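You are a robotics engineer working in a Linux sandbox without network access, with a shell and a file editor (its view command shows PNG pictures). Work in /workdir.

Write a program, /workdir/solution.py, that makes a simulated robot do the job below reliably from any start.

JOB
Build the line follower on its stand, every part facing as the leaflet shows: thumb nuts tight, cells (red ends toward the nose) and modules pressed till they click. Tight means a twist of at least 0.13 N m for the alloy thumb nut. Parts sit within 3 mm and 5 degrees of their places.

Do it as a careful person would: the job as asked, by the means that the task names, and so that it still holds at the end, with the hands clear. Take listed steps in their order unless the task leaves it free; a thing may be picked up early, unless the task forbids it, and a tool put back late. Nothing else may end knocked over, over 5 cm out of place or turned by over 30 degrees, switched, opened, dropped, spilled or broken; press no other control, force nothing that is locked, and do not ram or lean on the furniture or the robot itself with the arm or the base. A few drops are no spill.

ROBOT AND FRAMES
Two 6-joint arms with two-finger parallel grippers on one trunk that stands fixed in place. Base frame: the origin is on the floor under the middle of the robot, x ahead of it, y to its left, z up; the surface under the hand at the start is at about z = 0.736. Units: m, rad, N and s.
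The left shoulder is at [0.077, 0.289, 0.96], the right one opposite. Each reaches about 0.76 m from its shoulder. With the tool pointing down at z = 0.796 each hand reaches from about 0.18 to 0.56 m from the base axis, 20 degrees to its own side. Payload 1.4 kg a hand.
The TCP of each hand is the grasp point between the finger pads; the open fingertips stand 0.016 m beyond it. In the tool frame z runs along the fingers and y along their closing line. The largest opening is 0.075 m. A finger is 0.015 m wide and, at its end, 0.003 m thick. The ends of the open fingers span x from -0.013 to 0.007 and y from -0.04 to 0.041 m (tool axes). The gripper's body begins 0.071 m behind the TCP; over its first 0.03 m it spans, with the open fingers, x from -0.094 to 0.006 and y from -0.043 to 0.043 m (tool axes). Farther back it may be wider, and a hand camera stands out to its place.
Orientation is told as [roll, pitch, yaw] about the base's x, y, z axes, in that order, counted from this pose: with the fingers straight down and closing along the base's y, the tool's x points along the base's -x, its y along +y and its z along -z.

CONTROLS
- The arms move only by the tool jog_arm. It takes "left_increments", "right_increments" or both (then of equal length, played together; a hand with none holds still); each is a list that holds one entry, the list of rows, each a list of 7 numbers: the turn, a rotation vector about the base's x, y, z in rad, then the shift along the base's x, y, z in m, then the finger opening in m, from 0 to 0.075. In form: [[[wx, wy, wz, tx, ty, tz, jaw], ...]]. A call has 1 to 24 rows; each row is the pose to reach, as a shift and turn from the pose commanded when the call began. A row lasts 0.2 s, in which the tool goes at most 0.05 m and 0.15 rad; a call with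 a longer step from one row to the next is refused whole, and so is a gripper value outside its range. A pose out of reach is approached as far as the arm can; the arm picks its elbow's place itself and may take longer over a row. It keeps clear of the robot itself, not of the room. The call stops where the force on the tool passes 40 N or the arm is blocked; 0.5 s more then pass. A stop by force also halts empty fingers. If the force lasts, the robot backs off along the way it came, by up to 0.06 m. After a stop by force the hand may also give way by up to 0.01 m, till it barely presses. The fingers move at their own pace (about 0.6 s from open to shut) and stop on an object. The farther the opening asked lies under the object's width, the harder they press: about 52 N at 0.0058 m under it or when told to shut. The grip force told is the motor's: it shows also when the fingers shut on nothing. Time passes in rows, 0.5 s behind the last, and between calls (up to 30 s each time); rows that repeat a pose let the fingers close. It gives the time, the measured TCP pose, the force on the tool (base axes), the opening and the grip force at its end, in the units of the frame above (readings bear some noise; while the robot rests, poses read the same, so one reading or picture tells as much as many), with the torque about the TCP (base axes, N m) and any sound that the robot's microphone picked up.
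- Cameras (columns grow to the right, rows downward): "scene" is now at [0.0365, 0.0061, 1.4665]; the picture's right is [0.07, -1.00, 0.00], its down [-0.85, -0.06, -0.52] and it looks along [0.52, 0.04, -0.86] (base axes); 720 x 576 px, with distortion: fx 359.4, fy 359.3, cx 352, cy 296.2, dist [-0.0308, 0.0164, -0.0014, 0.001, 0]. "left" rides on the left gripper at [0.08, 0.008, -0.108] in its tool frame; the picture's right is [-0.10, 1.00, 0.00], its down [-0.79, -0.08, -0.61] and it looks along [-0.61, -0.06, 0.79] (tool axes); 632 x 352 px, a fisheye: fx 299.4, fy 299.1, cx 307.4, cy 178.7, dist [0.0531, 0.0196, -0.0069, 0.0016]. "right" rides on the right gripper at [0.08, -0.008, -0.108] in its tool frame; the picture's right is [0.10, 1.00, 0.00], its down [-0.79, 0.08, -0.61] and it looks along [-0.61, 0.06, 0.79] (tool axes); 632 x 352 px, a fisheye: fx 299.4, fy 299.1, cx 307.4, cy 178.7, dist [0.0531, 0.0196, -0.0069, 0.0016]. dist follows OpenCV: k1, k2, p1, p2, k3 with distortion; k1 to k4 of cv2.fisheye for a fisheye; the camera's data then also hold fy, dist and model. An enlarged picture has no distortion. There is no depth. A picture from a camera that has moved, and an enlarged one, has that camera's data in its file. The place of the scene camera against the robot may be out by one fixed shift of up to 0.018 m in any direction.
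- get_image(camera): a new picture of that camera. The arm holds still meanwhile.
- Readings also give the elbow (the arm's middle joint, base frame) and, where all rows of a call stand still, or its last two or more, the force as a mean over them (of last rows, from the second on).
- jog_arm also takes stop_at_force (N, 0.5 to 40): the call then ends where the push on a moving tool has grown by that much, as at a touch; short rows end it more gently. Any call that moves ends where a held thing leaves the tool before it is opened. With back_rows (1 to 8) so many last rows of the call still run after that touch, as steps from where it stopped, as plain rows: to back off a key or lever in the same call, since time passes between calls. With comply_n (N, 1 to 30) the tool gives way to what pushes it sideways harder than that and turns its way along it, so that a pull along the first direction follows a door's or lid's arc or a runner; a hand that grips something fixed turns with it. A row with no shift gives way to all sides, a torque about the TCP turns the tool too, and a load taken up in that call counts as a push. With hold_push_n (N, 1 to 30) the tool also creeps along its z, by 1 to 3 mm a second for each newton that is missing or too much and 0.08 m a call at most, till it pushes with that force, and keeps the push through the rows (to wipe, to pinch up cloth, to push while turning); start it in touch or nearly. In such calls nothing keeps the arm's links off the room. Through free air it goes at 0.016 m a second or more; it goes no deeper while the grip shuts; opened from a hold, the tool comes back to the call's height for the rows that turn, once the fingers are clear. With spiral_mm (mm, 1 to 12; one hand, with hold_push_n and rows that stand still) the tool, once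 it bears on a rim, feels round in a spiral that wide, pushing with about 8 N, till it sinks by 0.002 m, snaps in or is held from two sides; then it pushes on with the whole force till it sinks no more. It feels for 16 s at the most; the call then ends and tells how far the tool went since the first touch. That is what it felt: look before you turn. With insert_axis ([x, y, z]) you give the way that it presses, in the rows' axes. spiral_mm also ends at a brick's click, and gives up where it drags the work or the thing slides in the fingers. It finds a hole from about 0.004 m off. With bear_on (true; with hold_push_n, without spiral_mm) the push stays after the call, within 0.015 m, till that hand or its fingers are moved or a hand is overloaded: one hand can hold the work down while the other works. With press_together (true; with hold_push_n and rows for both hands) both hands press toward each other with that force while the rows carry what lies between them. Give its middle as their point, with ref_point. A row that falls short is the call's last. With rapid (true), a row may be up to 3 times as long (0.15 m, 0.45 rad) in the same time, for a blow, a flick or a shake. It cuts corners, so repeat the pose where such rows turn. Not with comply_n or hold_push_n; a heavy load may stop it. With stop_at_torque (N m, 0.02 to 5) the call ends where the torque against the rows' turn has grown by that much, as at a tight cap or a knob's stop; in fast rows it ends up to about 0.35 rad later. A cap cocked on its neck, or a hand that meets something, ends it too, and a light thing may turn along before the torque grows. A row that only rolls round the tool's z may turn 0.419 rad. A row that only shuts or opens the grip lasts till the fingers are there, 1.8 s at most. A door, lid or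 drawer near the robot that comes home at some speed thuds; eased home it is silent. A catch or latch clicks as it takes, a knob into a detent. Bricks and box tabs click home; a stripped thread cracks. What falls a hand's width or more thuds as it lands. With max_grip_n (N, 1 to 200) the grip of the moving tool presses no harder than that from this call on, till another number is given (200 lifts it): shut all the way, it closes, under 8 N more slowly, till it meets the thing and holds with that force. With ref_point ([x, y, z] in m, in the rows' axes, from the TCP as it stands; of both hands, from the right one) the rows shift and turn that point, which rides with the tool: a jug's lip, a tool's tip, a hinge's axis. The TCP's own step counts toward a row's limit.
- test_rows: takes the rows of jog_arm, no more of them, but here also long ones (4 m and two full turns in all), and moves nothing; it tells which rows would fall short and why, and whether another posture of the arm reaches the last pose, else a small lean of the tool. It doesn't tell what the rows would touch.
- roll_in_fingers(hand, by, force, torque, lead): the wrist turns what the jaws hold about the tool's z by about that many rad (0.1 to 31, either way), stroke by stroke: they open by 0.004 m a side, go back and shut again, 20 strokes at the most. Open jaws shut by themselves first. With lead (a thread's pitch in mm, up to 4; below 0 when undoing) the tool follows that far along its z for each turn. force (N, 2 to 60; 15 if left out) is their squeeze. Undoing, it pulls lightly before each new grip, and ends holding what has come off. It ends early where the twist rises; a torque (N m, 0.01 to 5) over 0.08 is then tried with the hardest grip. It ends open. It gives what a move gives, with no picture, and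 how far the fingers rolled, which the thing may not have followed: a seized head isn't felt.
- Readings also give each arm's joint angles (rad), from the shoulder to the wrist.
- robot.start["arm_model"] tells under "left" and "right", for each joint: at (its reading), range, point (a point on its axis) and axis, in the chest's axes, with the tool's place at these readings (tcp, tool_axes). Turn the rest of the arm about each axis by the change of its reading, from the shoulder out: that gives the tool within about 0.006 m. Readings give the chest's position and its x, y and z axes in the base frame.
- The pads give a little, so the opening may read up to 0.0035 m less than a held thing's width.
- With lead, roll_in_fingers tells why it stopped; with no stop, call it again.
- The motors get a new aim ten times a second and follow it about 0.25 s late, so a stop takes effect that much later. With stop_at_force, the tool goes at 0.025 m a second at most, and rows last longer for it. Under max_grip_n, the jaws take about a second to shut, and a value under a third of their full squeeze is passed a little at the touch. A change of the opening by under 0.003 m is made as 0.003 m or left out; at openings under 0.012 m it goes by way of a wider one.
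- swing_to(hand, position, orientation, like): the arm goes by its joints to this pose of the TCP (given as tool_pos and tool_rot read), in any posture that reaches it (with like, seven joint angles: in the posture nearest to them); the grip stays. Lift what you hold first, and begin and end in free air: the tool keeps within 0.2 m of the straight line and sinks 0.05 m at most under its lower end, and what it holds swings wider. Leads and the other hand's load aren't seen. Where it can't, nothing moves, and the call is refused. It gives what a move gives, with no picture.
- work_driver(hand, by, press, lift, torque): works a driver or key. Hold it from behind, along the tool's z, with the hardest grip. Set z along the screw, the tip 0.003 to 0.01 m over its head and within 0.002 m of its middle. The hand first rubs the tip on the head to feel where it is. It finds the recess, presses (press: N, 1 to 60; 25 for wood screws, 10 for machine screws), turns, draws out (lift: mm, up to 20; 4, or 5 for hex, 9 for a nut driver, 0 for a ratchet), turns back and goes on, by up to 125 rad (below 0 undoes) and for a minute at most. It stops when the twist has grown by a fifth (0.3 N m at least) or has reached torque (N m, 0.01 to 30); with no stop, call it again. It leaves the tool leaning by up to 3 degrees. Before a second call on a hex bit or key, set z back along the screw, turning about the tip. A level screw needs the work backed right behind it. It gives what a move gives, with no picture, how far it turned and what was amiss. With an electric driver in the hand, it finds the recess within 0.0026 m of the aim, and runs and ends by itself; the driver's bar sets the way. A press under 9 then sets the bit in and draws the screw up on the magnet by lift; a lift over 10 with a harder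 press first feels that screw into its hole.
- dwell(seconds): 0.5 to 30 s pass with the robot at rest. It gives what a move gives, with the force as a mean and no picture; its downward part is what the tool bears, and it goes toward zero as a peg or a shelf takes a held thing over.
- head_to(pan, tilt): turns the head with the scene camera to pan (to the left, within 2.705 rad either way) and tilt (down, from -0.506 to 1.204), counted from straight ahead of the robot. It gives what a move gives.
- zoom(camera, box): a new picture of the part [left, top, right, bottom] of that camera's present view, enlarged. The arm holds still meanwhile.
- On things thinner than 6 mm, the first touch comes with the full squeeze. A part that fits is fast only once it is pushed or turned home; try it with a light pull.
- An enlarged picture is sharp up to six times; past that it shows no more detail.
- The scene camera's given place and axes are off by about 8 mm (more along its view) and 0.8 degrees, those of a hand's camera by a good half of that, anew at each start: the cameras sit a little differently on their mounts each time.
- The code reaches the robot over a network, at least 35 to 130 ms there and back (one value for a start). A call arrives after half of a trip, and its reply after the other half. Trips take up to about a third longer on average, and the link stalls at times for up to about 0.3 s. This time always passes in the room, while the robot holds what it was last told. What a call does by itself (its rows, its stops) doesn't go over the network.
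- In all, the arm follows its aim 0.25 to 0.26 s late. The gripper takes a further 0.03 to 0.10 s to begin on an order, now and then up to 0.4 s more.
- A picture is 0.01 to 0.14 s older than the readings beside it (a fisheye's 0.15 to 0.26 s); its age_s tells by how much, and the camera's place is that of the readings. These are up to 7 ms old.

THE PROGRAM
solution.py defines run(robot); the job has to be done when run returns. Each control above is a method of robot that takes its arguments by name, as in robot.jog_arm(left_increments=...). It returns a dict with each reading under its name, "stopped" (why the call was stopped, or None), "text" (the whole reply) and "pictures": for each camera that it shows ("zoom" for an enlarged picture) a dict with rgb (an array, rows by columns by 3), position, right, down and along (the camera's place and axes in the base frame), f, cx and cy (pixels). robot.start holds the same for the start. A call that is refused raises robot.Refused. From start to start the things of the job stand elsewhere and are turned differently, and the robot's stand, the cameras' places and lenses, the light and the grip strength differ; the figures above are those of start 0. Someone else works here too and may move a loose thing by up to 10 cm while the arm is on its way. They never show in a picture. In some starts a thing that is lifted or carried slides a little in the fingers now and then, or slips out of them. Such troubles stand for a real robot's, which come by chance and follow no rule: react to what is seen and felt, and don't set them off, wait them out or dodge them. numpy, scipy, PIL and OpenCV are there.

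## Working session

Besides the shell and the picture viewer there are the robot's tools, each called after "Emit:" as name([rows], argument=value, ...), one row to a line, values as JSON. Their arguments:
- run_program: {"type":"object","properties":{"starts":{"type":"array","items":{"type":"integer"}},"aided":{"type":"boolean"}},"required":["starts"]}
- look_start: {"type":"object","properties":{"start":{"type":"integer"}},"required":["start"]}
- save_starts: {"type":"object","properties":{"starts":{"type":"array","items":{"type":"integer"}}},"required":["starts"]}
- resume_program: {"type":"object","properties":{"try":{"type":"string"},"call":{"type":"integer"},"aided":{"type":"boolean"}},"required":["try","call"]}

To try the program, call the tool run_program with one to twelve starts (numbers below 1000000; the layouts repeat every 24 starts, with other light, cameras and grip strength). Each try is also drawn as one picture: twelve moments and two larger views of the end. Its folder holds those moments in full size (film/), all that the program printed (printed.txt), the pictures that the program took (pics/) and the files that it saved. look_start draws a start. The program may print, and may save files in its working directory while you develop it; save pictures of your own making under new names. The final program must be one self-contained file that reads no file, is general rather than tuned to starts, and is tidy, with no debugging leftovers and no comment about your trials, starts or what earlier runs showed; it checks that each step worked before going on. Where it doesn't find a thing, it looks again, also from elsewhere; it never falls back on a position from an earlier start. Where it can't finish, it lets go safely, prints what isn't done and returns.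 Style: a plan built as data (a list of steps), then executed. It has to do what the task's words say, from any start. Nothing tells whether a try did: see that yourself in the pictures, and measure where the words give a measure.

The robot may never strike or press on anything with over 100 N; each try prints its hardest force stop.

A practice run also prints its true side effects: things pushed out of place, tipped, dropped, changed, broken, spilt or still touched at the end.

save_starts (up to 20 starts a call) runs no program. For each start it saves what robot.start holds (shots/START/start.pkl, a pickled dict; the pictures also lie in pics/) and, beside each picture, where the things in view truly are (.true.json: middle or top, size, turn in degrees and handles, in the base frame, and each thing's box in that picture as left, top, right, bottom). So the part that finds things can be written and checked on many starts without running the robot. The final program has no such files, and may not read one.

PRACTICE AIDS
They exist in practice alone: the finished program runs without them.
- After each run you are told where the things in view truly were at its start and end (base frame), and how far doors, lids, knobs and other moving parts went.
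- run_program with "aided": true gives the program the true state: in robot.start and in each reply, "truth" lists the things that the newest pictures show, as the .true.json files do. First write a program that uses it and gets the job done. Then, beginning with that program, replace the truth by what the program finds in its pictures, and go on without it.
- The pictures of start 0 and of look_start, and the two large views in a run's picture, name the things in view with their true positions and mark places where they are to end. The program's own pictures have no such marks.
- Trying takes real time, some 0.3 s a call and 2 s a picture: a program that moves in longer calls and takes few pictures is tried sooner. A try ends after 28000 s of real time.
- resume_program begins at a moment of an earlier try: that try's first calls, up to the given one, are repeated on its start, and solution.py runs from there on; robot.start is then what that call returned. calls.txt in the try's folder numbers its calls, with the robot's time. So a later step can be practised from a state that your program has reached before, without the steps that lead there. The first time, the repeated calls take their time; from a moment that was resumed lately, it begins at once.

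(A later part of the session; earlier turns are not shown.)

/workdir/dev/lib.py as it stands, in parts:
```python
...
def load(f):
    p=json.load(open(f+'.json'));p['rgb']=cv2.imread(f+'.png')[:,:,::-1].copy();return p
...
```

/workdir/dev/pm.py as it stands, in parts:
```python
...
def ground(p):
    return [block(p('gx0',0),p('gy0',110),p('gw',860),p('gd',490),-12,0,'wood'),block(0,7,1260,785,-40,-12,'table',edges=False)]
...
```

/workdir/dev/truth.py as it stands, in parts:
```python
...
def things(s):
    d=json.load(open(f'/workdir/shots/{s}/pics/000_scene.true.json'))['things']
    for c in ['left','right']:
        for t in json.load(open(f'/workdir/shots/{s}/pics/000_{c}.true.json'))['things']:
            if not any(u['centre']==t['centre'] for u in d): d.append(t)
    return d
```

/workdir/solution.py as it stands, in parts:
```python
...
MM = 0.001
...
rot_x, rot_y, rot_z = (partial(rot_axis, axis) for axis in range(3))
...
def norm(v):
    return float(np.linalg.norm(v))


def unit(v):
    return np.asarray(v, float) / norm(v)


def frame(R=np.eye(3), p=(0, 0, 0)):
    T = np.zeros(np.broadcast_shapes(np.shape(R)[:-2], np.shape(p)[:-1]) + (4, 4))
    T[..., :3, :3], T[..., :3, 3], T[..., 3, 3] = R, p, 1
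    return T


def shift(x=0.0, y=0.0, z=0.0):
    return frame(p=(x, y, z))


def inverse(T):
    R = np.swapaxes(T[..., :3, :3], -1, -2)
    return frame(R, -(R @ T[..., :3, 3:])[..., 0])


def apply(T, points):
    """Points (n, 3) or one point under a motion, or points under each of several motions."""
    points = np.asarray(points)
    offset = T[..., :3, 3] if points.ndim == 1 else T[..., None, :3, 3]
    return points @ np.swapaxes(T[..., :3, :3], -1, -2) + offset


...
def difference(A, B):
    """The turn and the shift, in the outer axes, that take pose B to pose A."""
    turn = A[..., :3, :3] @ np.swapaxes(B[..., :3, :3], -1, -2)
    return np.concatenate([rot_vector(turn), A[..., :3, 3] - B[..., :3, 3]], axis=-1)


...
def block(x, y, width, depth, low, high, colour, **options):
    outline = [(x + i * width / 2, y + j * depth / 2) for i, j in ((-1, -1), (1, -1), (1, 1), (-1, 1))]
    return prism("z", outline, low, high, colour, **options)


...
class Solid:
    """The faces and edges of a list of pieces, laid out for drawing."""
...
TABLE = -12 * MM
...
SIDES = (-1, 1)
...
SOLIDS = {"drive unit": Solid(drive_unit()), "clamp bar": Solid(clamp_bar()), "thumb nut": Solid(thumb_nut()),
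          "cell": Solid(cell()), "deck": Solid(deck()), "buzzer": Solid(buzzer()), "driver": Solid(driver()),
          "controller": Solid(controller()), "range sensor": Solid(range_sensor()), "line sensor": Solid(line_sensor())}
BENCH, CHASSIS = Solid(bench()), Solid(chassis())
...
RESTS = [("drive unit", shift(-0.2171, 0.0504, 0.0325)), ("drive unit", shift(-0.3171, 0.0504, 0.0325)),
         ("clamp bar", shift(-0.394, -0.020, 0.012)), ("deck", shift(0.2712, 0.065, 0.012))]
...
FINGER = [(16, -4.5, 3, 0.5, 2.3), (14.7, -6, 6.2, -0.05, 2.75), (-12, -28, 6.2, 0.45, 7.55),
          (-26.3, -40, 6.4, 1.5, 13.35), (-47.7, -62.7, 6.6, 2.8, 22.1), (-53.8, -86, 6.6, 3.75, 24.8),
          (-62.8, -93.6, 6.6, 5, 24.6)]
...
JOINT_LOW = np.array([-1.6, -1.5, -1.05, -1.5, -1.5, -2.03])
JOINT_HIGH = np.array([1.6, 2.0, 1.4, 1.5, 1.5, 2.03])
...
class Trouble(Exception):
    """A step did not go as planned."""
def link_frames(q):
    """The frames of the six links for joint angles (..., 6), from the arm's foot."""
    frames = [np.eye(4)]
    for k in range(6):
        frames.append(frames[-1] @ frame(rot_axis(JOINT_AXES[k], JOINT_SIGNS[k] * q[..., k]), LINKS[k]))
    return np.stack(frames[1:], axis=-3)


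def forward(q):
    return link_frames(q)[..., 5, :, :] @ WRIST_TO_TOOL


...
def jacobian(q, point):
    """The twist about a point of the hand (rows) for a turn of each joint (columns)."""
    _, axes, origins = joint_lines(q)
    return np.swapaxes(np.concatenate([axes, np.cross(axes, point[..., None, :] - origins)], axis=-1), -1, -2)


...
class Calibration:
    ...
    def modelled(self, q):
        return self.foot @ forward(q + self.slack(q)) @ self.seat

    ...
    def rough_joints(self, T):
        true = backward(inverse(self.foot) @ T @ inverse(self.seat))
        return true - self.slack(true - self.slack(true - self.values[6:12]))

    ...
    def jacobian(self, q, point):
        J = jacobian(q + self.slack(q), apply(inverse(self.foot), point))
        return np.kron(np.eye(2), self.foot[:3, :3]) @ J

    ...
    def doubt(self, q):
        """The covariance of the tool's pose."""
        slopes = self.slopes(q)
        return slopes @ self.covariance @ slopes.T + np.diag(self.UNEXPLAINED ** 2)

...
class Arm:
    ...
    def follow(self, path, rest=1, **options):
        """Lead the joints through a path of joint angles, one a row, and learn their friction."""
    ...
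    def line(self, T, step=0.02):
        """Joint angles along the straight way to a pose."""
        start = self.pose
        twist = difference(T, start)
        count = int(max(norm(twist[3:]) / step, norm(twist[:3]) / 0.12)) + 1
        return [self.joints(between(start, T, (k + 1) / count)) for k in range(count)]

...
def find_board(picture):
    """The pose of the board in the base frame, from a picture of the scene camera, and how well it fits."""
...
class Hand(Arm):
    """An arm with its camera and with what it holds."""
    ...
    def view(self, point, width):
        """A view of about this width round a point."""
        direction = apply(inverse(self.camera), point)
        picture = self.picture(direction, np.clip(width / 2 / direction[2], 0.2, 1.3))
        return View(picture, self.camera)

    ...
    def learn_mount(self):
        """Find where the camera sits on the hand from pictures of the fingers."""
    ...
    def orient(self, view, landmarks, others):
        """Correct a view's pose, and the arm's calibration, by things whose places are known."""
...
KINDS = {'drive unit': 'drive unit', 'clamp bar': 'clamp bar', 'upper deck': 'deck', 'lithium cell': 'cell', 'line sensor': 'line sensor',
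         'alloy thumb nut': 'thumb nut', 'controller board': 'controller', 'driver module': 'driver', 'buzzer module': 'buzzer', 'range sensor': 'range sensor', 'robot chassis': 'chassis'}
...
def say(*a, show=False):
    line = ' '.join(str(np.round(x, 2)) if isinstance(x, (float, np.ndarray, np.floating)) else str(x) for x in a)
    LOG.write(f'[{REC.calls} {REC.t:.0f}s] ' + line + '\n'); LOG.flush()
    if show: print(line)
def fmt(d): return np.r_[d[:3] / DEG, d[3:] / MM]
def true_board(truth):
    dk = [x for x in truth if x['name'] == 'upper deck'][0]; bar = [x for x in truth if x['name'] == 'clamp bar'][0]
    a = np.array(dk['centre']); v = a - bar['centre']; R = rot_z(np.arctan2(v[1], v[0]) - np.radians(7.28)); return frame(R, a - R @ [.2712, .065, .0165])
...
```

```bash
cd /workdir; cat dev/build.py dev/harness.py dev/y0.py dev/y6.py; cat dev/lib.py dev/L
```

```text
import sys,glob,base64,zlib,os,re
s='\n\n'.join(open(f).read().rstrip()+'\n' for f in sorted(glob.glob('/workdir/dev/src/*.py')))
args=sys.argv[1:]
if args:
    s=s.replace('\ndef run(robot):','\ndef real_run(robot):')
    s+=open('/workdir/dev/harness.py').read();first=0;blob=None
    for a in args:
        if a.endswith('.pkl'):
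            first=int(re.search(r'cp_(\d+)_',a).group(1));blob=base64.b64encode(zlib.compress(open(a,'rb').read())).decode();print('resume',a.split('/')[-2],first)
        else: s+='\n'+open('/workdir/dev/'+a).read()
    s+=f'\nFIRST_CALL={first}\nBLOB={blob!r}\n'
open('/workdir/solution.py','w').write(s);compile(s,'solution.py','exec')

# ---- dev harness ----
import pickle, time, traceback, base64, zlib
np.set_printoptions(precision=2, suppress=True, linewidth=200)
KINDS = {'drive unit': 'drive unit', 'clamp bar': 'clamp bar', 'upper deck': 'deck', 'lithium cell': 'cell', 'line sensor': 'line sensor',
         'alloy thumb nut': 'thumb nut', 'controller board': 'controller', 'driver module': 'driver', 'buzzer module': 'buzzer', 'range sensor': 'range sensor', 'robot chassis': 'chassis'}
class Rec:
    def __init__(s, robot):
        s.robot = robot; s.start = robot.start; s.Refused = robot.Refused; s.log = []; s.truth = robot.start.get('truth', []); s.calls = 0; s.npic = 0; s.t = 0; s.add('start', {}, robot.start)
    def add(s, n, k, r):
        e = {a: b for a, b in r.items() if a != 'pictures'}
        e['pictures'] = {c: {a: b for a, b in p.items() if a != 'rgb'} for c, p in r.get('pictures', {}).items()}
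        s.log.append((n, k, e, time.time())); s.t = r.get('time', s.t)
        if r.get('truth'): s.truth = r['truth']
    def __getattr__(s, n):
        if n.startswith('__'): raise AttributeError(n)
        def f(**k):
            r = getattr(s.robot, n)(**k); s.calls += 1; s.add(n, k, r)
            return r
        return f
LOG = open('log.txt', 'w'); SHOTS = []
def say(*a, show=False):
    line = ' '.join(str(np.round(x, 2)) if isinstance(x, (float, np.ndarray, np.floating)) else str(x) for x in a)
    LOG.write(f'[{REC.calls} {REC.t:.0f}s] ' + line + '\n'); LOG.flush()
    if show: print(line)
def fmt(d): return np.r_[d[:3] / DEG, d[3:] / MM]
def true_board(truth):
    dk = [x for x in truth if x['name'] == 'upper deck'][0]; bar = [x for x in truth if x['name'] == 'clamp bar'][0]
    a = np.array(dk['centre']); v = a - bar['centre']; R = rot_z(np.arctan2(v[1], v[0]) - np.radians(7.28)); return frame(R, a - R @ [.2712, .065, .0165])
def snap(tag, view, bodies, others=()):
    line = outline(view, list(bodies), list(others), 3)
    im = np.clip(view.rgb[:, :, ::-1] * (120 / view.level), 0, 255).astype('u1')
    for u in np.round(line.pixels).astype(int): im[u[1], u[0]] = (0, 255, 0)
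    cv2.imwrite(f's{REC.calls:04d}_{tag}.jpg', im, [1, 90])
def checkpoint(name, state):
    class P(pickle.Pickler):
        def persistent_id(s, o):
            if o is REC: return 'robot'
            for k, v in SOLIDS.items():
                if o is v: return k
            if o is CHASSIS: return 'CHASSIS'
    with open(f'cp_{REC.calls:04d}_{name}.pkl', 'wb') as f: P(f).dump(state)
def restore(blob):
    import io
    class U(pickle.Unpickler):
        def persistent_load(s, k): return REC if k == 'robot' else CHASSIS if k == 'CHASSIS' else SOLIDS[k]
        def find_class(s, m, n): return globals()[n] if n in globals() and isinstance(globals()[n], type) and not m.startswith('numpy') else super().find_class(m, n)
    return U(io.BytesIO(zlib.decompress(base64.b64decode(blob)))).load()
def run(robot):
    global REC
    REC = Rec(robot); REC.calls = FIRST_CALL
    import sys, types
    me = sys.modules.setdefault(__name__, types.ModuleType(__name__))
    for k, v in list(globals().items()):
        if isinstance(v, type) and not hasattr(me, k): setattr(me, k, v)
    t0 = time.time()
    try: experiment(REC)
    except Exception: print(traceback.format_exc()[-1200:]); LOG.write(traceback.format_exc())
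    print('calls', REC.calls, 'sim', round(REC.t), 'real', round(time.time() - t0))
    pickle.dump(REC.log, open('log.pkl', 'wb')); LOG.close()
@dataclass(eq=False)
class Part:
    kind: str
    pose: np.ndarray
    @property
    def solid(self): return CHASSIS if self.kind == 'chassis' else SOLIDS[self.kind]
    @property
    def body(self): return (self.solid, self.pose)
    @property
    def middle(self): return apply(self.pose, self.solid.middle)
def tool_at(p, yaw=0., lean=0., roll=0.):
    # yaw 0: closing along B x, camera toward -y; lean>0: fingers point toward +y
    return frame(rot_z(yaw) @ rot_x(lean) @ rot_y(roll) @ rot_z(np.pi / 2) @ TOOL_DOWN, p)
class W: pass
def start_world(robot, names=('right',)):
    w = W(); w.robot = robot
    pic = robot.zoom(camera='scene', box=[0, 0, 720, 576])['pictures']['zoom']
    w.board, m = find_board(pic); w.true = true_board(robot.truth + robot.start['truth']); say('board', m, fmt(difference(w.board, w.true)))
    w.hands = {h: Hand(robot, h, w.board) for h in ('left', 'right')}
    w.chassis = Part('chassis', np.eye(4)); w.fixed = [Part(k, p) for k, p in RESTS]; w.loose = []
    seen = set()
    for t in robot.truth + robot.start['truth']:
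        k = KINDS[t['name']]
        if k in ('chassis', 'drive unit', 'clamp bar', 'deck') or tuple(t['centre']) in seen: continue
        seen.add(tuple(t['centre'])); R = w.true[:3, :3].T @ rot_z(t['yaw'] * DEG)
        if k == 'range sensor': R = R @ rot_y(-90 * DEG)
        w.loose.append(Part(k, frame(R, apply(inverse(w.true), np.array(t['centre'])) - R @ SOLIDS[k].middle)))
    for h in names:
        H = w.hands[h]; H.learn_mount(); say('mount', fmt(difference(H.mount, H.told_mount)))
        s = -H.side
        for p, yaw, lean in (((.2 * s, -.15, .2), 0, .3), ((.05 * s, -.1, .15), .3 * s, .3), ((.28 * s, -.05, .12), -.3 * s, .1), ((.1 * s, -.02, .11), 0, 0)):
            go(H, tool_at(p, yaw, lean), jaw=OPEN); look(w, H, wide=True)
    return w
def marks(w, but=()): return [(BENCH, np.eye(4)), w.chassis.body] + [p.body for p in w.fixed if p not in but]
def clutter(w, but=()): return [p.body for p in w.loose if p not in but]
def look(w, H, wide=False, tag='look'):
    before = H.pose
    v = H.view(apply(H.camera, np.array([0, -.02, .2])), .4 if wide else .25)
    f = H.orient(v, marks(w), clutter(w)); say(tag, f.match, f.support, fmt(difference(H.pose, before)))
    snap(tag, v, marks(w), clutter(w) + H.bodies()); return v
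def go(H, T, jaw=None, step=.04, rest=1, **k):
    if jaw is not None: H.jaw = jaw
    q = H.joints(T)
    if np.any(q < JOINT_LOW) or np.any(q > JOINT_HIGH): raise Trouble(f'reach {q}')
    r = H.follow(H.line(T, step), rest=rest, **k)
    if r['stopped']: say('STOPPED', r['stopped'], show=True)
    return r
def refit(w, H, v, part, prior, reaches=(24, 12, 5, 3)):
    others = marks(w, [part]) + clutter(w, [part]) + H.bodies(v.pose @ inverse(H.mount))
    fits = [fit_edges([v], [part.body], others, part.middle, prior, reaches, s, spacing=4) for s in [None] + [t for _, t in search_shift(v, [part.body], others, 40)]]
    f = max(fits, key=lambda f: f.match)
    old = part.pose; part.pose = f.motion @ part.pose; say('refit', part.kind, f.match, fmt(twist_of(f.motion, part.middle))); snap('refit', v, [part.body], others); return f
def see_held(w, H, v, loose=1.):
    T = v.pose @ inverse(H.mount); P = T @ H.hold; R6 = np.kron(np.eye(2), T[:3, :3])
    prior = R6 @ stiffness(np.array([.7, 3 * loose, .7]) * DEG, np.array([1.5 * loose, .4, 1.0 * loose]) * MM) @ R6.T
    others = marks(w) + clutter(w) + [(gripper(H.gap), T)]; piv = apply(P, H.held.solid.middle)
    f = fit_edges([v], [(H.held.solid, P)], others, piv, prior, (20, 10, 5, 3) if loose >= 1 else (6, 3), spacing=4)
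    new = inverse(T) @ f.motion @ P; say('held', f.match, fmt(R6.T @ twist_of(f.motion, piv)), 'sd', fmt(np.sqrt(np.diag(R6.T @ np.linalg.inv(f.certainty) @ R6)))); H.hold = new
    return f
def close_look(w, H, point, width=.12, loose=.5, tag='close'):
    v = H.view(point, width); before = H.pose
    f = H.orient(v, marks(w), clutter(w)); say('orient', f.match, f.support, fmt(difference(H.pose, before)))
    if H.held: see_held(w, H, v, loose)
    T = v.pose @ inverse(H.mount)
    snap(tag, v, marks(w) + H.bodies(T), clutter(w)); return v
def settle(H, T, tol=np.r_[[.012] * 3, .0004, .0004, .001], n=4):
    for _ in range(n):
        miss = difference(T, H.pose)
        if np.all(np.abs(miss) < tol): break
        H.nudge(miss, H.pose[:3, 3], tol); say(' nudged', fmt(difference(H.pose, T)), H.trim.ravel() * 1e3)
    say('settled', fmt(difference(H.pose, T)))
def pick(w, H, part, G, opening, squeeze=0., **k):
    # G: tool pose in the part's frame
    T = part.pose @ G
    go(H, shift(z=max(0, .1 - H.pose[2, 3])) @ H.pose, jaw=opening)
    go(H, shift(z=.1 - T[2, 3]) @ T); go(H, shift(z=.035) @ T)
    look(w, H, True)
    v = H.view(part.middle, .09); refit(w, H, v, part, stiffness(np.array([.3, .3, 5]) * DEG, np.array([5, 5, .5]) * MM))
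    T = part.pose @ G
    H.follow(H.line(shift(z=.01) @ T, .01)); H.follow(H.line(T, .0025), rest=1); say('at grip', fmt(difference(H.pose, T)))
    settle(H, T, np.r_[[.02] * 3, .0007, .0007, .001])
    H.hold = inverse(H.pose) @ part.pose
    r = H.grip(squeeze, **k); say('grip', H.gap * 1e3, r[H.hand + '_grasp_force'], fmt(difference(H.pose, T)))
    H.hold = shift(y=-(H.hold @ inverse(inverse(G)))[1, 3]) @ H.hold
    H.held = part
    for L in (w.loose, w.fixed):
        if part in L: L.remove(part)
    go(H, shift(z=.03) @ H.pose, step=.015)
    v = H.view(apply(H.pose @ H.hold, part.solid.middle), .08); see_held(w, H, v); snap('held', v, H.bodies())
def grip_on(p, yaw=0., lean=0.): return tool_at(np.array(p) * MM, yaw, lean)
def hover(w, H, goal, height, n=3, tol=np.r_[[.01] * 3, .0004, .0004, .001], width=.12):
    T = lambda dz: shift(z=dz) @ goal @ inverse(H.hold)
    top = max(T(height + .03)[2, 3], .11)
    go(H, shift(z=max(0, top - H.pose[2, 3])) @ H.pose); go(H, T(top - T(0)[2, 3])); go(H, T(height + .015))
    close_look(w, H, apply(goal, H.held.solid.middle), .16, 1.)
    H.follow(H.line(T(height), .003), rest=1); say('hover', fmt(difference(H.pose, T(height))))
    for k in range(n):
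        close_look(w, H, apply(goal, H.held.solid.middle), width)
        miss = difference(T(height), H.pose); say('miss', fmt(miss))
        if np.all(np.abs(miss) < tol): break
        settle(H, T(height), tol)
def report(H, goal, r, tag=''):
    say(tag, 'part', fmt(difference(H.pose @ H.hold, goal)), 'F', H.force, 'gap', H.gap * 1e3, r['stopped'], '|', ' / '.join(l for l in r['text'].split('\n') if not l.startswith(('left', 'right', 'time', 'chest', 'head'))))
def truth_of(w, kind, near):
    c = [(apply(inverse(w.true), np.array(t['centre'])) * 1e3, t['yaw'] - np.degrees(np.arctan2(w.true[1, 0], w.true[0, 0])), t['tilt']) for t in REC.truth if KINDS[t['name']] == kind]
    return min(c, key=lambda x: norm(x[0] - near * 1e3)) if c else None
def nearest(w, kind, p): return min((x for x in w.loose if x.kind == kind), key=lambda x: norm(x.middle[:2] - p))
def text(r): return ' / '.join(l for l in r['text'].split('\n') if not l.startswith(('left', 'right', 'time', 'chest', 'head')))
def load_aim(H, q, point, F):
    return H.calibration.jacobian(q, point)[3:].T @ F / MOTOR_STIFFNESS
def downward(H, q, point): return np.clip(np.linalg.solve(H.calibration.jacobian(q, point), [0, 0, 0, 0, 0, -1.]) * 2, -1, 1)
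def press(H, point, n0, n1, rows=6, **k):
    q = H.q; d = downward(H, q, point)
    aims = [H.aim_for(q, d * min(1, n / 2)) + load_aim(H, q, point, np.array([0, 0, -n])) for n in np.linspace(n0, n1, rows + 1)[1:]]
    return H.send(aims + aims[-1:] * 2, **k)
def experiment(robot):
    w = restore(BLOB); H = w.hands['right']; P = np.array([.072, 0, .068]); z = .0575
    def T(a): return tool_at([.072, 0, z + .016], a, .26)
    def at(a): return H.joints(T(a))
    def yaw(): return np.arctan2(-H.pose[1, 1], -H.pose[0, 1])
    def aims_of(path, start, push=0.):
        path = np.array(path); A = H.aim_for(path, np.clip(np.diff(np.vstack([start, path]), axis=0) / 1e-3, -1, 1))
        return [a + load_aim(H, q, P, np.array([0, 0, -push])) for a, q in zip(A, path)]
    def stroke(A, Bk):
        back = aims_of([at(a) for a in np.linspace(yaw(), A, 9)[1:]], H.q); turn = aims_of([at(a) for a in np.linspace(A, Bk, 9)[1:]], at(A), 1.5)
        r = H.send([H.aim] + back + back[-1:] * 2 + turn, [.03] * (2 + len(back)) + [0.] * (1 + len(turn)), rapid=True)
        v = H.view(P, .07); say('stroke', r['right_wrist_torque'], 'truth', truth_of(w, 'thumb nut', P), truth_of(w, 'chassis', P))
    stroke(1.9, -1.35); stroke(1.9, -1.35); stroke(1.6, -1.0)
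    for rep in range(2):
        back = aims_of([at(a) for a in np.linspace(yaw(), .55, 6)[1:]], H.q); H.send([H.aim] + back + back[-1:], [.03] * (2 + len(back)), rapid=True)
        H.grip(0.); checkpoint('seat', w); last = H.q
        for a in np.arange(.5, -.55, -.05):
            r = H.send(aims_of([at(a)], at(a + .05), 2.) * 2)
            J = H.calibration.jacobian(H.q, H.pose[:3, 3])
            H.rested = True; H.view(P, .07)
            say('a', a / DEG, 'tool', yaw() / DEG, 'lag', (H.aim - H.motors) * 1e3, r['right_wrist_torque'], H.force, H.gap * 1e3, 'truth', truth_of(w, 'thumb nut', P), text(r))
            if r['stopped']: return
    H.grip(0.); H.grip(.03); v = H.view(P, .07); say('truth', truth_of(w, 'thumb nut', P)); snap('roll', v, marks(w))
import glob,json,pickle,time,sys,os
for _f in sorted(glob.glob('/workdir/dev/src/*.py')): exec(compile(open(_f).read(),_f,'exec'))
from mont import mont
np.set_printoptions(precision=3,suppress=True,linewidth=200)
def load(f):
    p=json.load(open(f+'.json'));p['rgb']=cv2.imread(f+'.png')[:,:,::-1].copy();return p
def campose(p):
    U,_,V=np.linalg.svd(np.c_[p['right'],p['down'],p['along']]);return frame(U@V,p['position'])
def overlay(view,bodies,others=(),scale=2,crop=None,gain=None,spacing=3,col=(0,255,0)):
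    line=outline(view,list(bodies),list(others),spacing)
    gain=gain or 130/view.level
    im=cv2.resize(np.clip(view.rgb[:,:,::-1]*gain,0,255).astype('u1'),None,fx=scale,fy=scale,interpolation=cv2.INTER_CUBIC)
    for u in np.round((line.pixels+.5)*scale-.5).astype(int): im[u[1],u[0]]=col; im[u[1],min(u[0]+1,im.shape[1]-1)]=col
    if crop is True and len(line.pixels):
        c=(line.pixels.min(0)+line.pixels.max(0))/2*scale;h=(np.ptp(line.pixels,axis=0).max()/2+12)*scale
        im=cv2.getRectSubPix(im,(int(2*h),int(2*h)),(float(int(c[0]))+.5,float(int(c[1]))+.5))
    elif crop not in (None,True): im=im[int(crop[1]*scale):int(crop[3]*scale),int(crop[0]*scale):int(crop[2]*scale)]
    return im
def render(view,bodies,step=1):
    u,v=np.meshgrid(np.arange(0,view.size[0],step),np.arange(0,view.size[1],step))
    d,c,o=trace(view,bodies,np.c_[u.ravel(),v.ravel()].astype(float))
    return c.reshape(*u.shape,3)[:,:,::-1].astype('u1')
#!/bin/bash
# L run [filter]
cat /workdir/runs/$1*/log.txt | sed 's/  */ /g; s/np.float64//g; s/array//g; s/\.\([0-9]\)[0-9]\{8,\}/.\1/g; s/\[ /[/g; s/ \]/]/g' | cut -c1-${2:-260}
```

View /workdir/start0/pics/000_scene.png

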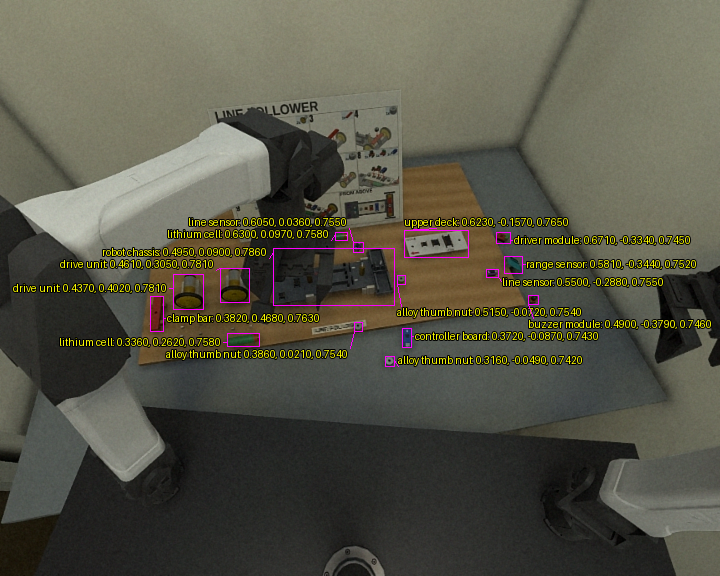

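```bash
cd /workdir; ls runs; ls runs/017*/ | head -40; cat dev/r1.py; cat dev/mont.py; cat dev/y5.py dev/y3.py; python3 -c "
import json
print(json.dumps(json.load(open('shots/8/pics/000_scene.true.json')))[:2500])"
```

```text
003_start1
004_start1
005_start13
005_start15
005_start19
005_start8
006_start9
007_start2
008_start2
009_start2
010_start1
011_start1
012_start1
013_start1
014_start1
015_start1
016_start1
017_start1
calls.txt
cp_0066_seat.pkl
cp_0110_seat.pkl
film
film.png
log.pkl
log.txt
pics
printed.txt
solution.py
from pm import *
import x_base as xb
def truth(s):
    T={}
    for c in('scene','left','right'):
        t=json.load(open(f'../shots/{s}/pics/000_{c}.true.json'));t=t if isinstance(t,list) else t.get('things',t)
        for x in t: T[(x['name'],tuple(x.get('centre',x.get('middle'))))]=x
    return list(T.values())
def board(s):
    t=truth(s);dk=[x for x in t if x['name']=='upper deck'][0];bar=[x for x in t if x['name']=='clamp bar'][0]
    a=np.array(dk['centre']);v=a-bar['centre'];R=rot_z(np.arctan2(v[1],v[0])-np.radians(7.28));return frame(R,a-R@[.2712,.065,.0165])
if __name__=='__main__':
  for s in range(24):
    try: B=board(s)
    except IndexError: print(s,'?');continue
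    Bi=inverse(B);out=[]
    for p in([.2712,.065,.022],[.012,0,.064],[-.078,0,.055]):
      for h in('left','right'):
        best=None
        for ro in range(0,46,3):
            for ph in sorted(range(-40,46,5),key=abs):
                for sg in(1,-1):
                    T=B@frame(rot_x(ro*DEG)@rot_y(ph*DEG)@rot_z((sg<0)*np.pi)@xb.R0,p);a=xb.ik(h,T)
                    if a is not None and a[2]>-1.15 and best is None: best=(ro,ph)
            if best: break
        out.append(best)
    print(s,'L base',np.round(apply(Bi,[.06,.3,0])[:2],2),'R',np.round(apply(Bi,[.06,-.3,0])[:2],2),'deck pick',out[0:2],'place',out[2:4],'rng',out[4:])
import sys,cv2,numpy as np,glob,os
def mont(ims,cols,w=None,labels=None,out='/workdir/pics/m1.png',gain=1):
    ims=[cv2.imread(i) if isinstance(i,str) else i for i in ims]
    w=w or ims[0].shape[1]
    ims=[cv2.resize(i,(w,int(round(i.shape[0]*w/i.shape[1]))),interpolation=cv2.INTER_AREA if w<i.shape[1] else cv2.INTER_CUBIC) for i in ims]
    h=max(i.shape[0] for i in ims);rows=-(-len(ims)//cols);M=np.zeros((rows*h,cols*w,3),'u1')
    for k,i in enumerate(ims):
        i=np.clip(i*float(gain),0,255).astype('u1')
        if labels: cv2.putText(i,str(labels[k]),(4,16),0,.55,(0,255,255),1,cv2.LINE_AA)
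        M[k//cols*h:k//cols*h+i.shape[0],k%cols*w:(k%cols+1)*w]=i
    cv2.imwrite(out,M)
if __name__=='__main__':
    f=sys.argv[3:];mont(f,int(sys.argv[1]),int(sys.argv[2]),[os.path.basename(x)[:-4] for x in f])
def experiment(robot):
    w = restore(BLOB); H = w.hands['right']; part = H.held
    goal = frame(p=(.072, 0, .068)); P = goal[:3, 3]
    r = H.follow(H.line(shift(z=-.0065) @ goal @ inverse(H.hold), .0015)); report(H, goal, r, 'down')
    H.grip(.03); H.held = None; z = .061
    def T(a): return tool_at([.072, 0, z + .016], a, .26)
    def at(a): return H.joints(T(a))
    def aims_of(path, start):
        path = np.array(path); return list(H.aim_for(path, np.clip(np.diff(np.vstack([start, path]), axis=0) / 1e-3, -1, 1)))
    A, Bk = 1.9, -1.35
    say(at(A), at(Bk))
    H.follow([at(a) for a in np.linspace(0, Bk, 6)], rapid=True)
    for k in range(9):
        t0 = time.time()
        back = aims_of([at(a) for a in np.linspace(Bk, A, 9)[1:]], H.q); turn = aims_of([at(a) for a in np.linspace(A, Bk, 9)[1:]], at(A))
        aims = [H.aim] + back + back[-1:] * 2 + turn
        jaws = [.03] * (2 + len(back)) + [0.] * (1 + len(turn))
        r = H.send(aims, jaws, rapid=True); z -= (A - Bk) / 6.283 * .0008
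        say(k, time.time() - t0, H.gap * 1e3, r['right_grasp_force'], 'end', fmt(difference(H.pose, T(Bk))), 'tq', r['right_wrist_torque'], H.force, text(r))
        if k % 2 == 0: v = H.view(P, .07); snap('roll', v, marks(w)); say('truth', truth_of(w, 'thumb nut', P))
    checkpoint('near', w)
    for k in range(8):
        back = aims_of([at(a) for a in np.linspace(Bk, A, 9)[1:]], H.q) if k == 0 else aims_of([at(a) for a in np.linspace(a1, A, 9)[1:]], H.q)
        H.send([H.aim] + back + back[-1:] * 2, [.03] * (2 + len(back)) + [0.], rapid=True); t0 = H.reply['right_wrist_torque']
        r = H.send(aims_of([at(a) for a in np.linspace(A, Bk, 25)[1:]], at(A)), stop_at_torque=.12)
        a1 = np.arctan2(-H.pose[1, 1], -H.pose[0, 1]); z -= (A - a1) / 6.283 * .0008
        say('slow', k, a1, H.gap * 1e3, 'end', fmt(difference(H.pose, T(a1))), 'tq', t0, r['right_wrist_torque'], H.force, text(r))
        v = H.view(P, .07); snap('roll', v, marks(w)); say('truth', truth_of(w, 'thumb nut', P))
        if r['stopped']: break
    for tq in (0, .1, .15, .2, .25, .3, .35, .4, .5, .6, .8):
        q = H.q; J = H.calibration.jacobian(q, H.pose[:3, 3]); d = np.clip(np.linalg.solve(J, [0, 0, -1., 0, 0, 0]) * 3, -1, 1)
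        r = H.send([H.aim_for(q, d) + J[2] * -tq / MOTOR_STIFFNESS] * 3)
        say('tq', tq, np.degrees(np.arctan2(-H.pose[1, 1], -H.pose[0, 1])), r['right_wrist_torque'], H.force, H.gap * 1e3, text(r))
        v = H.view(P, .07); say('truth', truth_of(w, 'thumb nut', P))
    H.grip(0.); H.grip(.03); v = H.view(P, .07); say('truth', truth_of(w, 'thumb nut', P)); snap('roll', v, marks(w))
def text(r): return ' / '.join(l for l in r['text'].split('\n') if not l.startswith(('left', 'right_', 'time', 'chest', 'head')))
def experiment(robot):
    w = start_world(robot); H = w.hands['right']
    checkpoint('cal', w)
    part = nearest(w, 'thumb nut', (.37, -.02)); part.pose = frame(p=part.pose[:3, 3])
    pick(w, H, part, grip_on((0, 0, 19), 0, 0), .035)
    H.hold = H.hold @ frame(rot_z(0))
    goal = frame(p=(.072, 0, .068))
    hover(w, H, goal, .004)
    checkpoint('hover', w)
    down = (H.calibration.foot[:3, :3].T @ [0, 0, -1.]).tolist()
    r = H.follow(H.line(shift(z=-.003) @ goal @ inverse(H.hold), .001)); report(H, goal, r, 'down')
    close_look(w, H, goal[:3, 3], .09); report(H, goal, r)
    r = robot.jog_arm(right_increments=[[[0, 0, 0, 0, 0, 0, 0.]] * 8], hold_push_n=4, insert_axis=down); H.take(r); report(H, goal, r, 'push')
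    close_look(w, H, goal[:3, 3], .09); report(H, goal, r); say('truth', truth_of(w, 'thumb nut', goal[:3, 3]))
    checkpoint('on', w)
    for k in range(4):
        r = robot.roll_in_fingers(hand='right', by=6.28, force=15, torque=.2, lead=1.0); H.take(r); say(text(r)); say('pose', fmt(difference(H.pose @ H.hold, goal)), H.force, r['right_wrist_torque'])
        v = H.view(goal[:3, 3], .09); snap('roll', v, marks(w)); say('truth', truth_of(w, 'thumb nut', goal[:3, 3]))
{"time_s": 0.0, "things": [{"name": "drive unit", "centre": [0.507, 0.421, 0.777], "size": [0.06, 0.066, 0.06], "yaw": -84.0, "tilt": 9, "foot_top_z": [0.742, 0.811], "box": [229, 144, 263, 183]}, {"name": "drive unit", "centre": [0.517, 0.321, 0.777], "size": [0.06, 0.066, 0.06], "yaw": -84.0, "tilt": 9, "foot_top_z": [0.742, 0.811], "box": [270, 167, 304, 205]}, {"name": "clamp bar", "centre": [0.461, 0.493, 0.76], "size": [0.018, 0.084, 0.006], "yaw": -84.0, "tilt": 0, "foot_top_z": [0.757, 0.763], "box": [196, 143, 226, 180]}, {"name": "upper deck", "centre": [0.615, -0.159, 0.761], "size": [0.148, 0.058, 0.009], "yaw": -84.0, "tilt": 0, "foot_top_z": [0.757, 0.766], "box": [473, 256, 552, 317]}, {"name": "lithium cell", "centre": [0.426, 0.56, 0.742], "size": [0.065, 0.018, 0.018], "yaw": -106.0, "tilt": 11, "foot_top_z": [0.731, 0.753], "box": [168, 147, 191, 174]}, {"name": "line sensor", "centre": [0.491, -0.077, 0.752], "size": [0.016, 0.024, 0.014], "yaw": 140.0, "tilt": 0, "foot_top_z": [0.745, 0.759], "box": [437, 305, 447, 318]}, {"name": "lithium cell", "centre": [0.43, 0.304, 0.754], "size": [0.065, 0.018, 0.018], "yaw": -84.0, "tilt": 6, "foot_top_z": [0.744, 0.764], "box": [257, 214, 288, 236]}, {"name": "line sensor", "centre": [0.674, -0.166, 0.752], "size": [0.016, 0.024, 0.014], "yaw":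 -123.0, "tilt": 0, "foot_top_z": [0.745, 0.759], "box": [523, 260, 538, 271]}, {"name": "alloy thumb nut", "centre": [0.61, 0.192, 0.751], "size": [0.018, 0.018, 0.012], "yaw": -132.0, "tilt": 0, "foot_top_z": [0.745, 0.757], "box": [365, 185, 373, 195]}, {"name": "alloy thumb nut", "centre": [0.422, 0.131, 0.751], "size": [0.018, 0.018, 0.012], "yaw": 170.0, "tilt": 0, "foot_top_z": [0.745, 0.757], "box": [333, 272, 341, 282]}, {"name": "alloy thumb nut", "centre": [0.431, -0.101, 0.751], "size": [0.018, 0.018, 0.012], "yaw": -157.0, "tilt": 0, "foot_top_z": [0.745, 0.757], "box": [429, 338, 439, 347]}, {"name": "controller board", "centre": [0.674, -0.346, 0.739], "size": [0.018, 0.045, 0.014], "yaw": 136.0, "tilt": 176, "foot_top_z": [0.73, 0.747], "box": [596, 309, 612, 332]}, {"name": "driver module", "centre": [0.518, -0.36, 0.739], "size": [0.02, 0.028, 0.018], "yaw": -53.0, "tilt": 158, "foot_top_z": [0.725, 0.753], "box": [561, 380, 575, 395]}, {"name": "buzzer module", "centre": [0.369, 0.043, 0.742], "size": [0.016, 0.016, 0.018], "yaw": 178.0, "tilt": 180, "foot_top_z": [0.733, 0.751], "box": [350, 320, 361, 331]}, {"name": "range sensor", "c
```

```bash
cd /workdir; df -h . | tail -1; ls runs/017*/pics | head -4
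python3 - <<'E'
import re
p='/workdir/dev/build.py';s=open(p).read()
s=s.replace("open('/workdir/solution.py','w')","if not args: s=''.join(l for l in s.splitlines(True) if not l.rstrip().endswith('#D'))\nopen('/workdir/solution.py','w')")
open(p,'w').write(s)
E
cat > dev/src/g_room.py <<'E'
# ----------------------------------------------------------------------------
# Keeping clear: a map of heights, and the bulk of a hand and its arm
# ----------------------------------------------------------------------------

WALLS = Solid([block(0, 440, 1400, 120, -12, 1200, "white", edges=False),
               *[block(660 * side, 0, 100, 1200, -12, 1200, "white", edges=False) for side in SIDES]])
PLINTH = Solid([block(-100, 0, 500, 920, 0, 895, "black", edges=False)])


class Terrain:
    """The heights of bodies on a grid of one millimetre."""

    CORNER, CELLS = np.array([-0.7, -0.6]), np.array([1400, 1050])

    def __init__(self, bodies, ground=None):
        heights = np.full(self.CELLS, TABLE, np.float32) if ground is None else ground.widened(0).copy()
        for solid, pose in bodies:
            cells = (apply(pose, solid.corners)[:, :2] - self.CORNER) / MM
            normals = solid.planes[:, :3] @ pose[:3, :3].T + [0, 0, 1e-9]
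            offsets = solid.planes[:, 3] + normals @ pose[:3, 3] + 0.3 * MM * np.hypot(*normals.T[:2])
            for k in range(len(solid.pieces)):
                own = cells[solid.corner_at[k]:solid.corner_at[k + 1]]
                low, high = (np.clip(end, 0, self.CELLS).astype(int) for end in (own.min(0), own.max(0) + 2))
                x, y = np.ogrid[low[0]:high[0], low[1]:high[1]]
                x, y, top, bottom = x * MM + self.CORNER[0], y * MM + self.CORNER[1], np.inf, -np.inf
                for face in range(solid.plane_at[k], solid.plane_at[k + 1]):
                    level = (offsets[face] - normals[face, 0] * x - normals[face, 1] * y) / normals[face, 2]
                    if normals[face, 2] > 0:
                        top = np.minimum(top, level)
                    else:
                        bottom = np.maximum(bottom, level)
                patch = heights[low[0]:high[0], low[1]:high[1]]
                patch[:] = np.maximum(patch, np.where(top >= bottom, top, TABLE))
        self.maps = {0: heights}

    def widened(self, spread):
        """The map with every body grown sideways by so many millimetres."""
        if spread not in self.maps:
            shape = cv2.MORPH_ELLIPSE if 1 < spread < 8 else cv2.MORPH_RECT
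            self.maps[spread] = cv2.dilate(self.maps[0], cv2.getStructuringElement(shape, (2 * spread + 1,) * 2))
        return self.maps[spread]

    def height(self, points, spread=0):
        x, y = (np.clip((points[..., k] - self.CORNER[k]) / MM + 0.5, 0, self.CELLS[k] - 1).astype(int) for k in (0, 1))
        return self.widened(spread)[x, y]

    def clearance(self, points, spread=0):
        """How far the lowest of some points (..., n, 3) stays above the map."""
        return np.min(points[..., 2] - self.height(points, spread), axis=-1)


def finger_points(levels, across):
    """Points on the inner and the outer face of both fingers when they are shut."""
    sections = np.array(FINGER[::-1])
    points = []
    for z in levels:
        x0, x1, y0, y1 = (np.interp(z, sections[:, 0], sections[:, k]) for k in range(1, 5))
        points += [(x, side * max(y, 0.01), z) for x in np.linspace(x0, x1, across) for y in (y0, y1) for side in SIDES]
    return np.array(points) * MM


def skin(solid, spacing):
    """Points spread over the corners and the long edges of a solid's pieces."""
    points = []
    for piece in solid.pieces:
        first, second = np.split(piece.corners, 2)
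        for start, end in ((first, second), (first, np.roll(first, 1, 0)), (second, np.roll(second, 1, 0))):
            count = int(np.linalg.norm(end - start, axis=1).max() / spacing) + 2
            points.append(np.linspace(start, end, count).reshape(-1, 3))
    points = np.vstack(points)
    return points[np.unique(np.round(points / (0.5 * spacing)), axis=0, return_index=True)[1]]


FINGERTIPS = finger_points((16, 14.7, 10.5, 6, 1, -5), 4)
FINGER_ROOTS = finger_points((-12, -20, -28, -38, -48, -56, -63), 5)
HAND_BODY = MM * np.array([(x, y, z) for x in np.linspace(-90, 6, 7) for y in np.linspace(-46, 46, 7) for z in (-69, -100)
                           if x in (-90, 6) or abs(y) == 46 or z == -69]
                          + [(x, y, z) for x, z in ((40, -100), (68, -103), (88, -94), (106, -118), (88, -140))
                             for y in (-24, -8, 8, 24)])
ARM_RADIUS = 40


def opened(points, opening):
    """Points of the fingers at one opening, or at each of several."""
    return points + np.multiply.outer(np.asarray(opening) / 2, np.sign(points) * [0, 1, 0])


def arm_spine(calibration, q):
    """The middles of balls that fill an arm from its elbow to its hand's motor."""
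    frames = calibration.foot @ link_frames(q + calibration.values[6:12])
    joints = frames[..., :3, 3]
    forearm = [apply(frames[..., 2, :, :], np.array([x, 0, 0.06])) for x in np.linspace(0, 0.245, 6)]
    hand = [apply(frames[..., 5, :, :], np.array([x, 0, 0])) for x in (0, 0.035)]
    return np.stack([joints[..., 2, :], *forearm, (joints[..., 3, :] + joints[..., 4, :]) / 2, *hand], axis=-2)


def strain(q):
    """How near joint angles come to their ends and the elbow to being straight: 0 is easy, 1 too much."""
    room = np.minimum(q - JOINT_LOW, JOINT_HIGH - q)
    return np.clip(1 - (room - 0.03) / np.array([0.1, 0.1, 0.35, 0.15, 0.3, 0.12]), 0, 1).max(-1)
E
cat > dev/src/h_world.py <<'E'
# ----------------------------------------------------------------------------
# What is known of the bench, and getting about above it
# ----------------------------------------------------------------------------

UP = np.array([0.0, 0, 1])
FOLDED = np.array([0.3, -0.5, 0.2, 1.4, 0, 0])


@dataclass(eq=False)
class Part:
    kind: str
    pose: np.ndarray
    fitted: bool = False

    @property
    def solid(self):
        return SOLIDS[self.kind]

    @property
    def body(self):
        return self.solid, self.pose

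    @property
    def middle(self):
        return apply(self.pose, self.solid.middle)


class Workshop:
    """The two hands and the parts that lie about or are fitted; a held part belongs to its hand."""

    def __init__(self, robot):
        self.robot = robot
        board, match = find_board(robot.zoom(camera="scene", box=[0, 0, 720, 576])["pictures"]["zoom"])
        say('board', match, fmt(difference(board, true_board(robot.truth + robot.start['truth']))) if robot.truth else '')  #D
        self.hands = [Hand(robot, name, board) for name in ("left", "right")]
        self.fixtures = [(BENCH, np.eye(4)), (CHASSIS, np.eye(4))]
        self.room = [(WALLS, np.eye(4)), (PLINTH, inverse(board))]
        self.ground = Terrain(self.fixtures + self.room)
        self.parts = [Part(kind, pose) for kind, pose in RESTS]

    def terrain(self, without=None):
        return Terrain([part.body for part in self.parts if part is not without], self.ground)

    def other(self, hand):
        return self.hands[hand is self.hands[0]]

    def folded(self, hand):
        return FOLDED * [hand.side, 1, 1, 1, 1, 1]

    def headroom(self, hand, q, terrain):
        """How far a hand, its load and its arm stay from everything, with margins fit for travel."""
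        calibration, other = hand.calibration, self.other(hand)
        tool, spine = calibration.modelled(q), arm_spine(calibration, q)
        points = [opened(FINGERTIPS[::3], hand.jaw), opened(FINGER_ROOTS[::3], hand.jaw), HAND_BODY[::2]]
        if hand.held:
            points.append(apply(hand.hold, skin(hand.held.solid, 0.015)))
        points = apply(tool, np.vstack(points))
        theirs = np.vstack([arm_spine(other.calibration, other.q), apply(other.pose, [[0, 0, -0.02], [0.08, 0, -0.11]])])
        ours = np.concatenate([spine, points[..., ::12, :]], axis=-2)
        apart = np.linalg.norm(ours[..., None, :] - theirs, axis=-1).min((-1, -2)) - 0.11
        return np.minimum.reduce([terrain.clearance(points, 14), apart,
                                  terrain.clearance(spine, ARM_RADIUS + 10) - ARM_RADIUS * MM])

    def way_up(self, hand, q, terrain):
        """Joint angles, from these straight up until the hand is above its surroundings."""
        path, pose = [q], hand.calibration.pose(q)
        while self.headroom(hand, path[-1], terrain) < 0.008 and len(path) < 7:
            higher = hand.joints(shift(z=0.015 * len(path)) @ pose)
            if higher[2] < JOINT_LOW[2] - 0.1:
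                break
            path.append(higher)
        return path

    def route(self, hand, start, end, terrain):
        """The shortest clear one of many arched ways between two postures, as a function of the share gone."""
        random = np.random.default_rng(0)
        lift = np.linalg.lstsq(jacobian((start + end) / 2, forward((start + end) / 2)[:3, 3])[3:, :4], UP, rcond=0.05)[0]
        bulges = [np.r_[lift * height, 0, 0] for height in np.arange(0, 0.2, 0.02)]
        bulges += [(self.folded(hand) - (start + end) / 2) * random.random() * [0, 1, 1, 1, 1, 0]
                   + random.normal(0, 0.15, 6) for _ in range(200)]

        def way(bulge, shares):
            arch = np.sqrt(np.sin(np.pi * np.clip(shares, 0, 1))) * np.minimum(1, 8 * np.minimum(shares, 1 - shares))
            return start + np.outer(shares, end - start) + np.outer(arch, bulge)

        first, last = (self.headroom(hand, q, terrain) for q in (start, end))
        for bulge in sorted(bulges, key=norm):
            q = way(bulge, np.linspace(0, 1, 41))
            at = forward(q)[:, :3, 3]
            needed = np.minimum.reduce([first + 0.2 * np.linalg.norm(at - at[0], axis=1), np.full(len(q), 0.02),
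                                        last + 0.2 * np.linalg.norm(at - at[-1], axis=1)]) - 0.003
            allowed = (np.all(q > np.minimum.reduce([JOINT_LOW, start, end]) - 1e-6)
                       and np.all(q < np.maximum.reduce([JOINT_HIGH, start, end]) + 1e-6))
            if allowed and np.all(self.headroom(hand, q, terrain) > needed):
                return partial(way, bulge)
        raise Trouble(f"the {hand.hand} hand finds no clear way")

    def travel(self, hand, q):
        """Take a hand to a posture: up out of any nook, over, and down into the new one."""
        other = self.other(hand)
        if norm(other.q - self.folded(other)) > 0.3 and norm(q - self.folded(hand)) > 0.3:
            self.travel(other, self.folded(other))
        terrain = self.terrain()
        near = difference(hand.calibration.pose(q), hand.pose)
        if norm(near[3:5]) < 0.004 and norm(near[:3]) < 0.06:
            path = hand.line(hand.calibration.pose(q), 0.012)
        else:
            up, down = self.way_up(hand, hand.q, terrain), self.way_up(hand, q, terrain)[::-1]
            way = self.route(hand, up[-1], down[0], terrain)
            shares = np.linspace(0, 1, 101)
            poses = forward(way(shares))
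            steps = np.linalg.norm(difference(poses[1:], poses[:-1]).reshape(-1, 2, 3), axis=2) / [0.3, 0.06]
            gone = np.r_[0, np.cumsum(steps.max(1) + 1e-6)]
            eased = (1 - np.cos(np.linspace(0, np.pi, int(1.3 * gone[-1]) + 4)[1:])) / 2
            path = [*up[1:], *way(np.interp(eased * gone[-1], gone, shares)), *down[len(down) == 1:]]
        reply = hand.follow(path, rapid=True)
        say('travel', hand.hand, len(path), 'to', hand.pose[:3, 3] / MM, 'miss', fmt(difference(hand.pose, hand.calibration.pose(q))), reply['stopped'])  #D
        if reply["stopped"]:
            raise Trouble(f"the {hand.hand} hand was stopped on its way: {reply['stopped']}")

    def viewpoint(self, point, distance, hands, slant=0.0, shun=()):
        """A hand and a posture whose camera looks down on a point, from another side than the shunned places."""
        turns = np.array([rot_z(azimuth) @ rot_x(np.pi - tilt) @ rot_z(roll) @ rot_x(-0.42)
                          for azimuth in np.arange(12) * np.pi / 6 for tilt in np.radians([8, 20, 32, 44])
                          for roll in np.arange(12) * np.pi / 6])
        sights = turns @ rot_x(0.42)[:, 2]
        cameras = frame(turns, point - distance * sights)
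        terrain, choices = self.terrain(), []
        for hand in hands:
            q = hand.calibration.rough_joints(cameras @ inverse(hand.mount))
            cost = 3 * np.abs(np.arccos(-sights[:, 2]) - slant) + 0.15 * np.abs(q - hand.q).max(1) + strain(q)
            for place in shun:
                cost += 2 * np.exp(-np.sum((sights - unit(point - place)) ** 2, axis=1) / 0.4 ** 2)
            margin = 0.015 + 3 * np.sqrt(hand.calibration.doubt(hand.q)[5, 5])
            good = np.flatnonzero(strain(q) < 1)
            good = good[self.headroom(hand, q[good], terrain) > min(margin, 0.06)]
            choices += [(cost[k], hand, q[k]) for k in good]
        if not choices:
            raise Trouble("no camera can be brought to look there")
        return min(choices, key=lambda choice: choice[0])[1:]
E
cat > dev/z1.py <<'E'
def experiment(robot):
    w = Workshop(robot); true = true_board(robot.truth + robot.start['truth']); shots = []; things = {}
    def keep(tag, H, v): shots.append(dict(tag=tag, hand=H.hand, call=REC.calls, pose=v.pose, f=v.f, centre=v.centre, tool=H.pose, gap=H.gap))
    for H in w.hands:
        H.learn_mount(); H.jaw = 0.02
    for H in w.hands:
        for x, y in ((.15, -.15), (.15, .07), (.4, .07), (.4, -.15)):
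            p = np.array([-x * H.side, y, 0])
            _, q = w.viewpoint(p, .29, [H]); w.travel(H, q)
            v = H.view(p, .66); before = H.pose
            f = H.orient(v, w.fixtures + [a.body for a in w.parts], w.room); say('orient', f.match, f.support, fmt(difference(H.pose, before)), 'cam', v.pose[:3, 3] / MM); keep('wide', H, v)
            for t in robot.truth:
                c = apply(inverse(true), np.array(t['centre'])); k = KINDS[t['name']]
                e = things.setdefault(tuple(t['centre']), dict(t, kind=k, at=c, n=0))
                d = apply(inverse(H.camera), c)
                if k in ('chassis', 'drive unit', 'clamp bar', 'deck') or e['n'] >= 2 or norm((c - p)[:2]) > .2 or abs(d[1] / d[2]) > .9: continue
                e['n'] += 1; keep('close', H, H.view(c, .1)); shots[-1]['of'] = tuple(t['centre'])
    pickle.dump(dict(shots=shots, things=things, true=true, room=w.room[1][1]), open('survey.pkl', 'wb'))
E
cd dev; python3 build.py z1.py
```

```text
/dev/vda        252G  1.9G   80G   3% /
078_zoom.json
078_zoom.png
081_zoom.json
081_zoom.png
```

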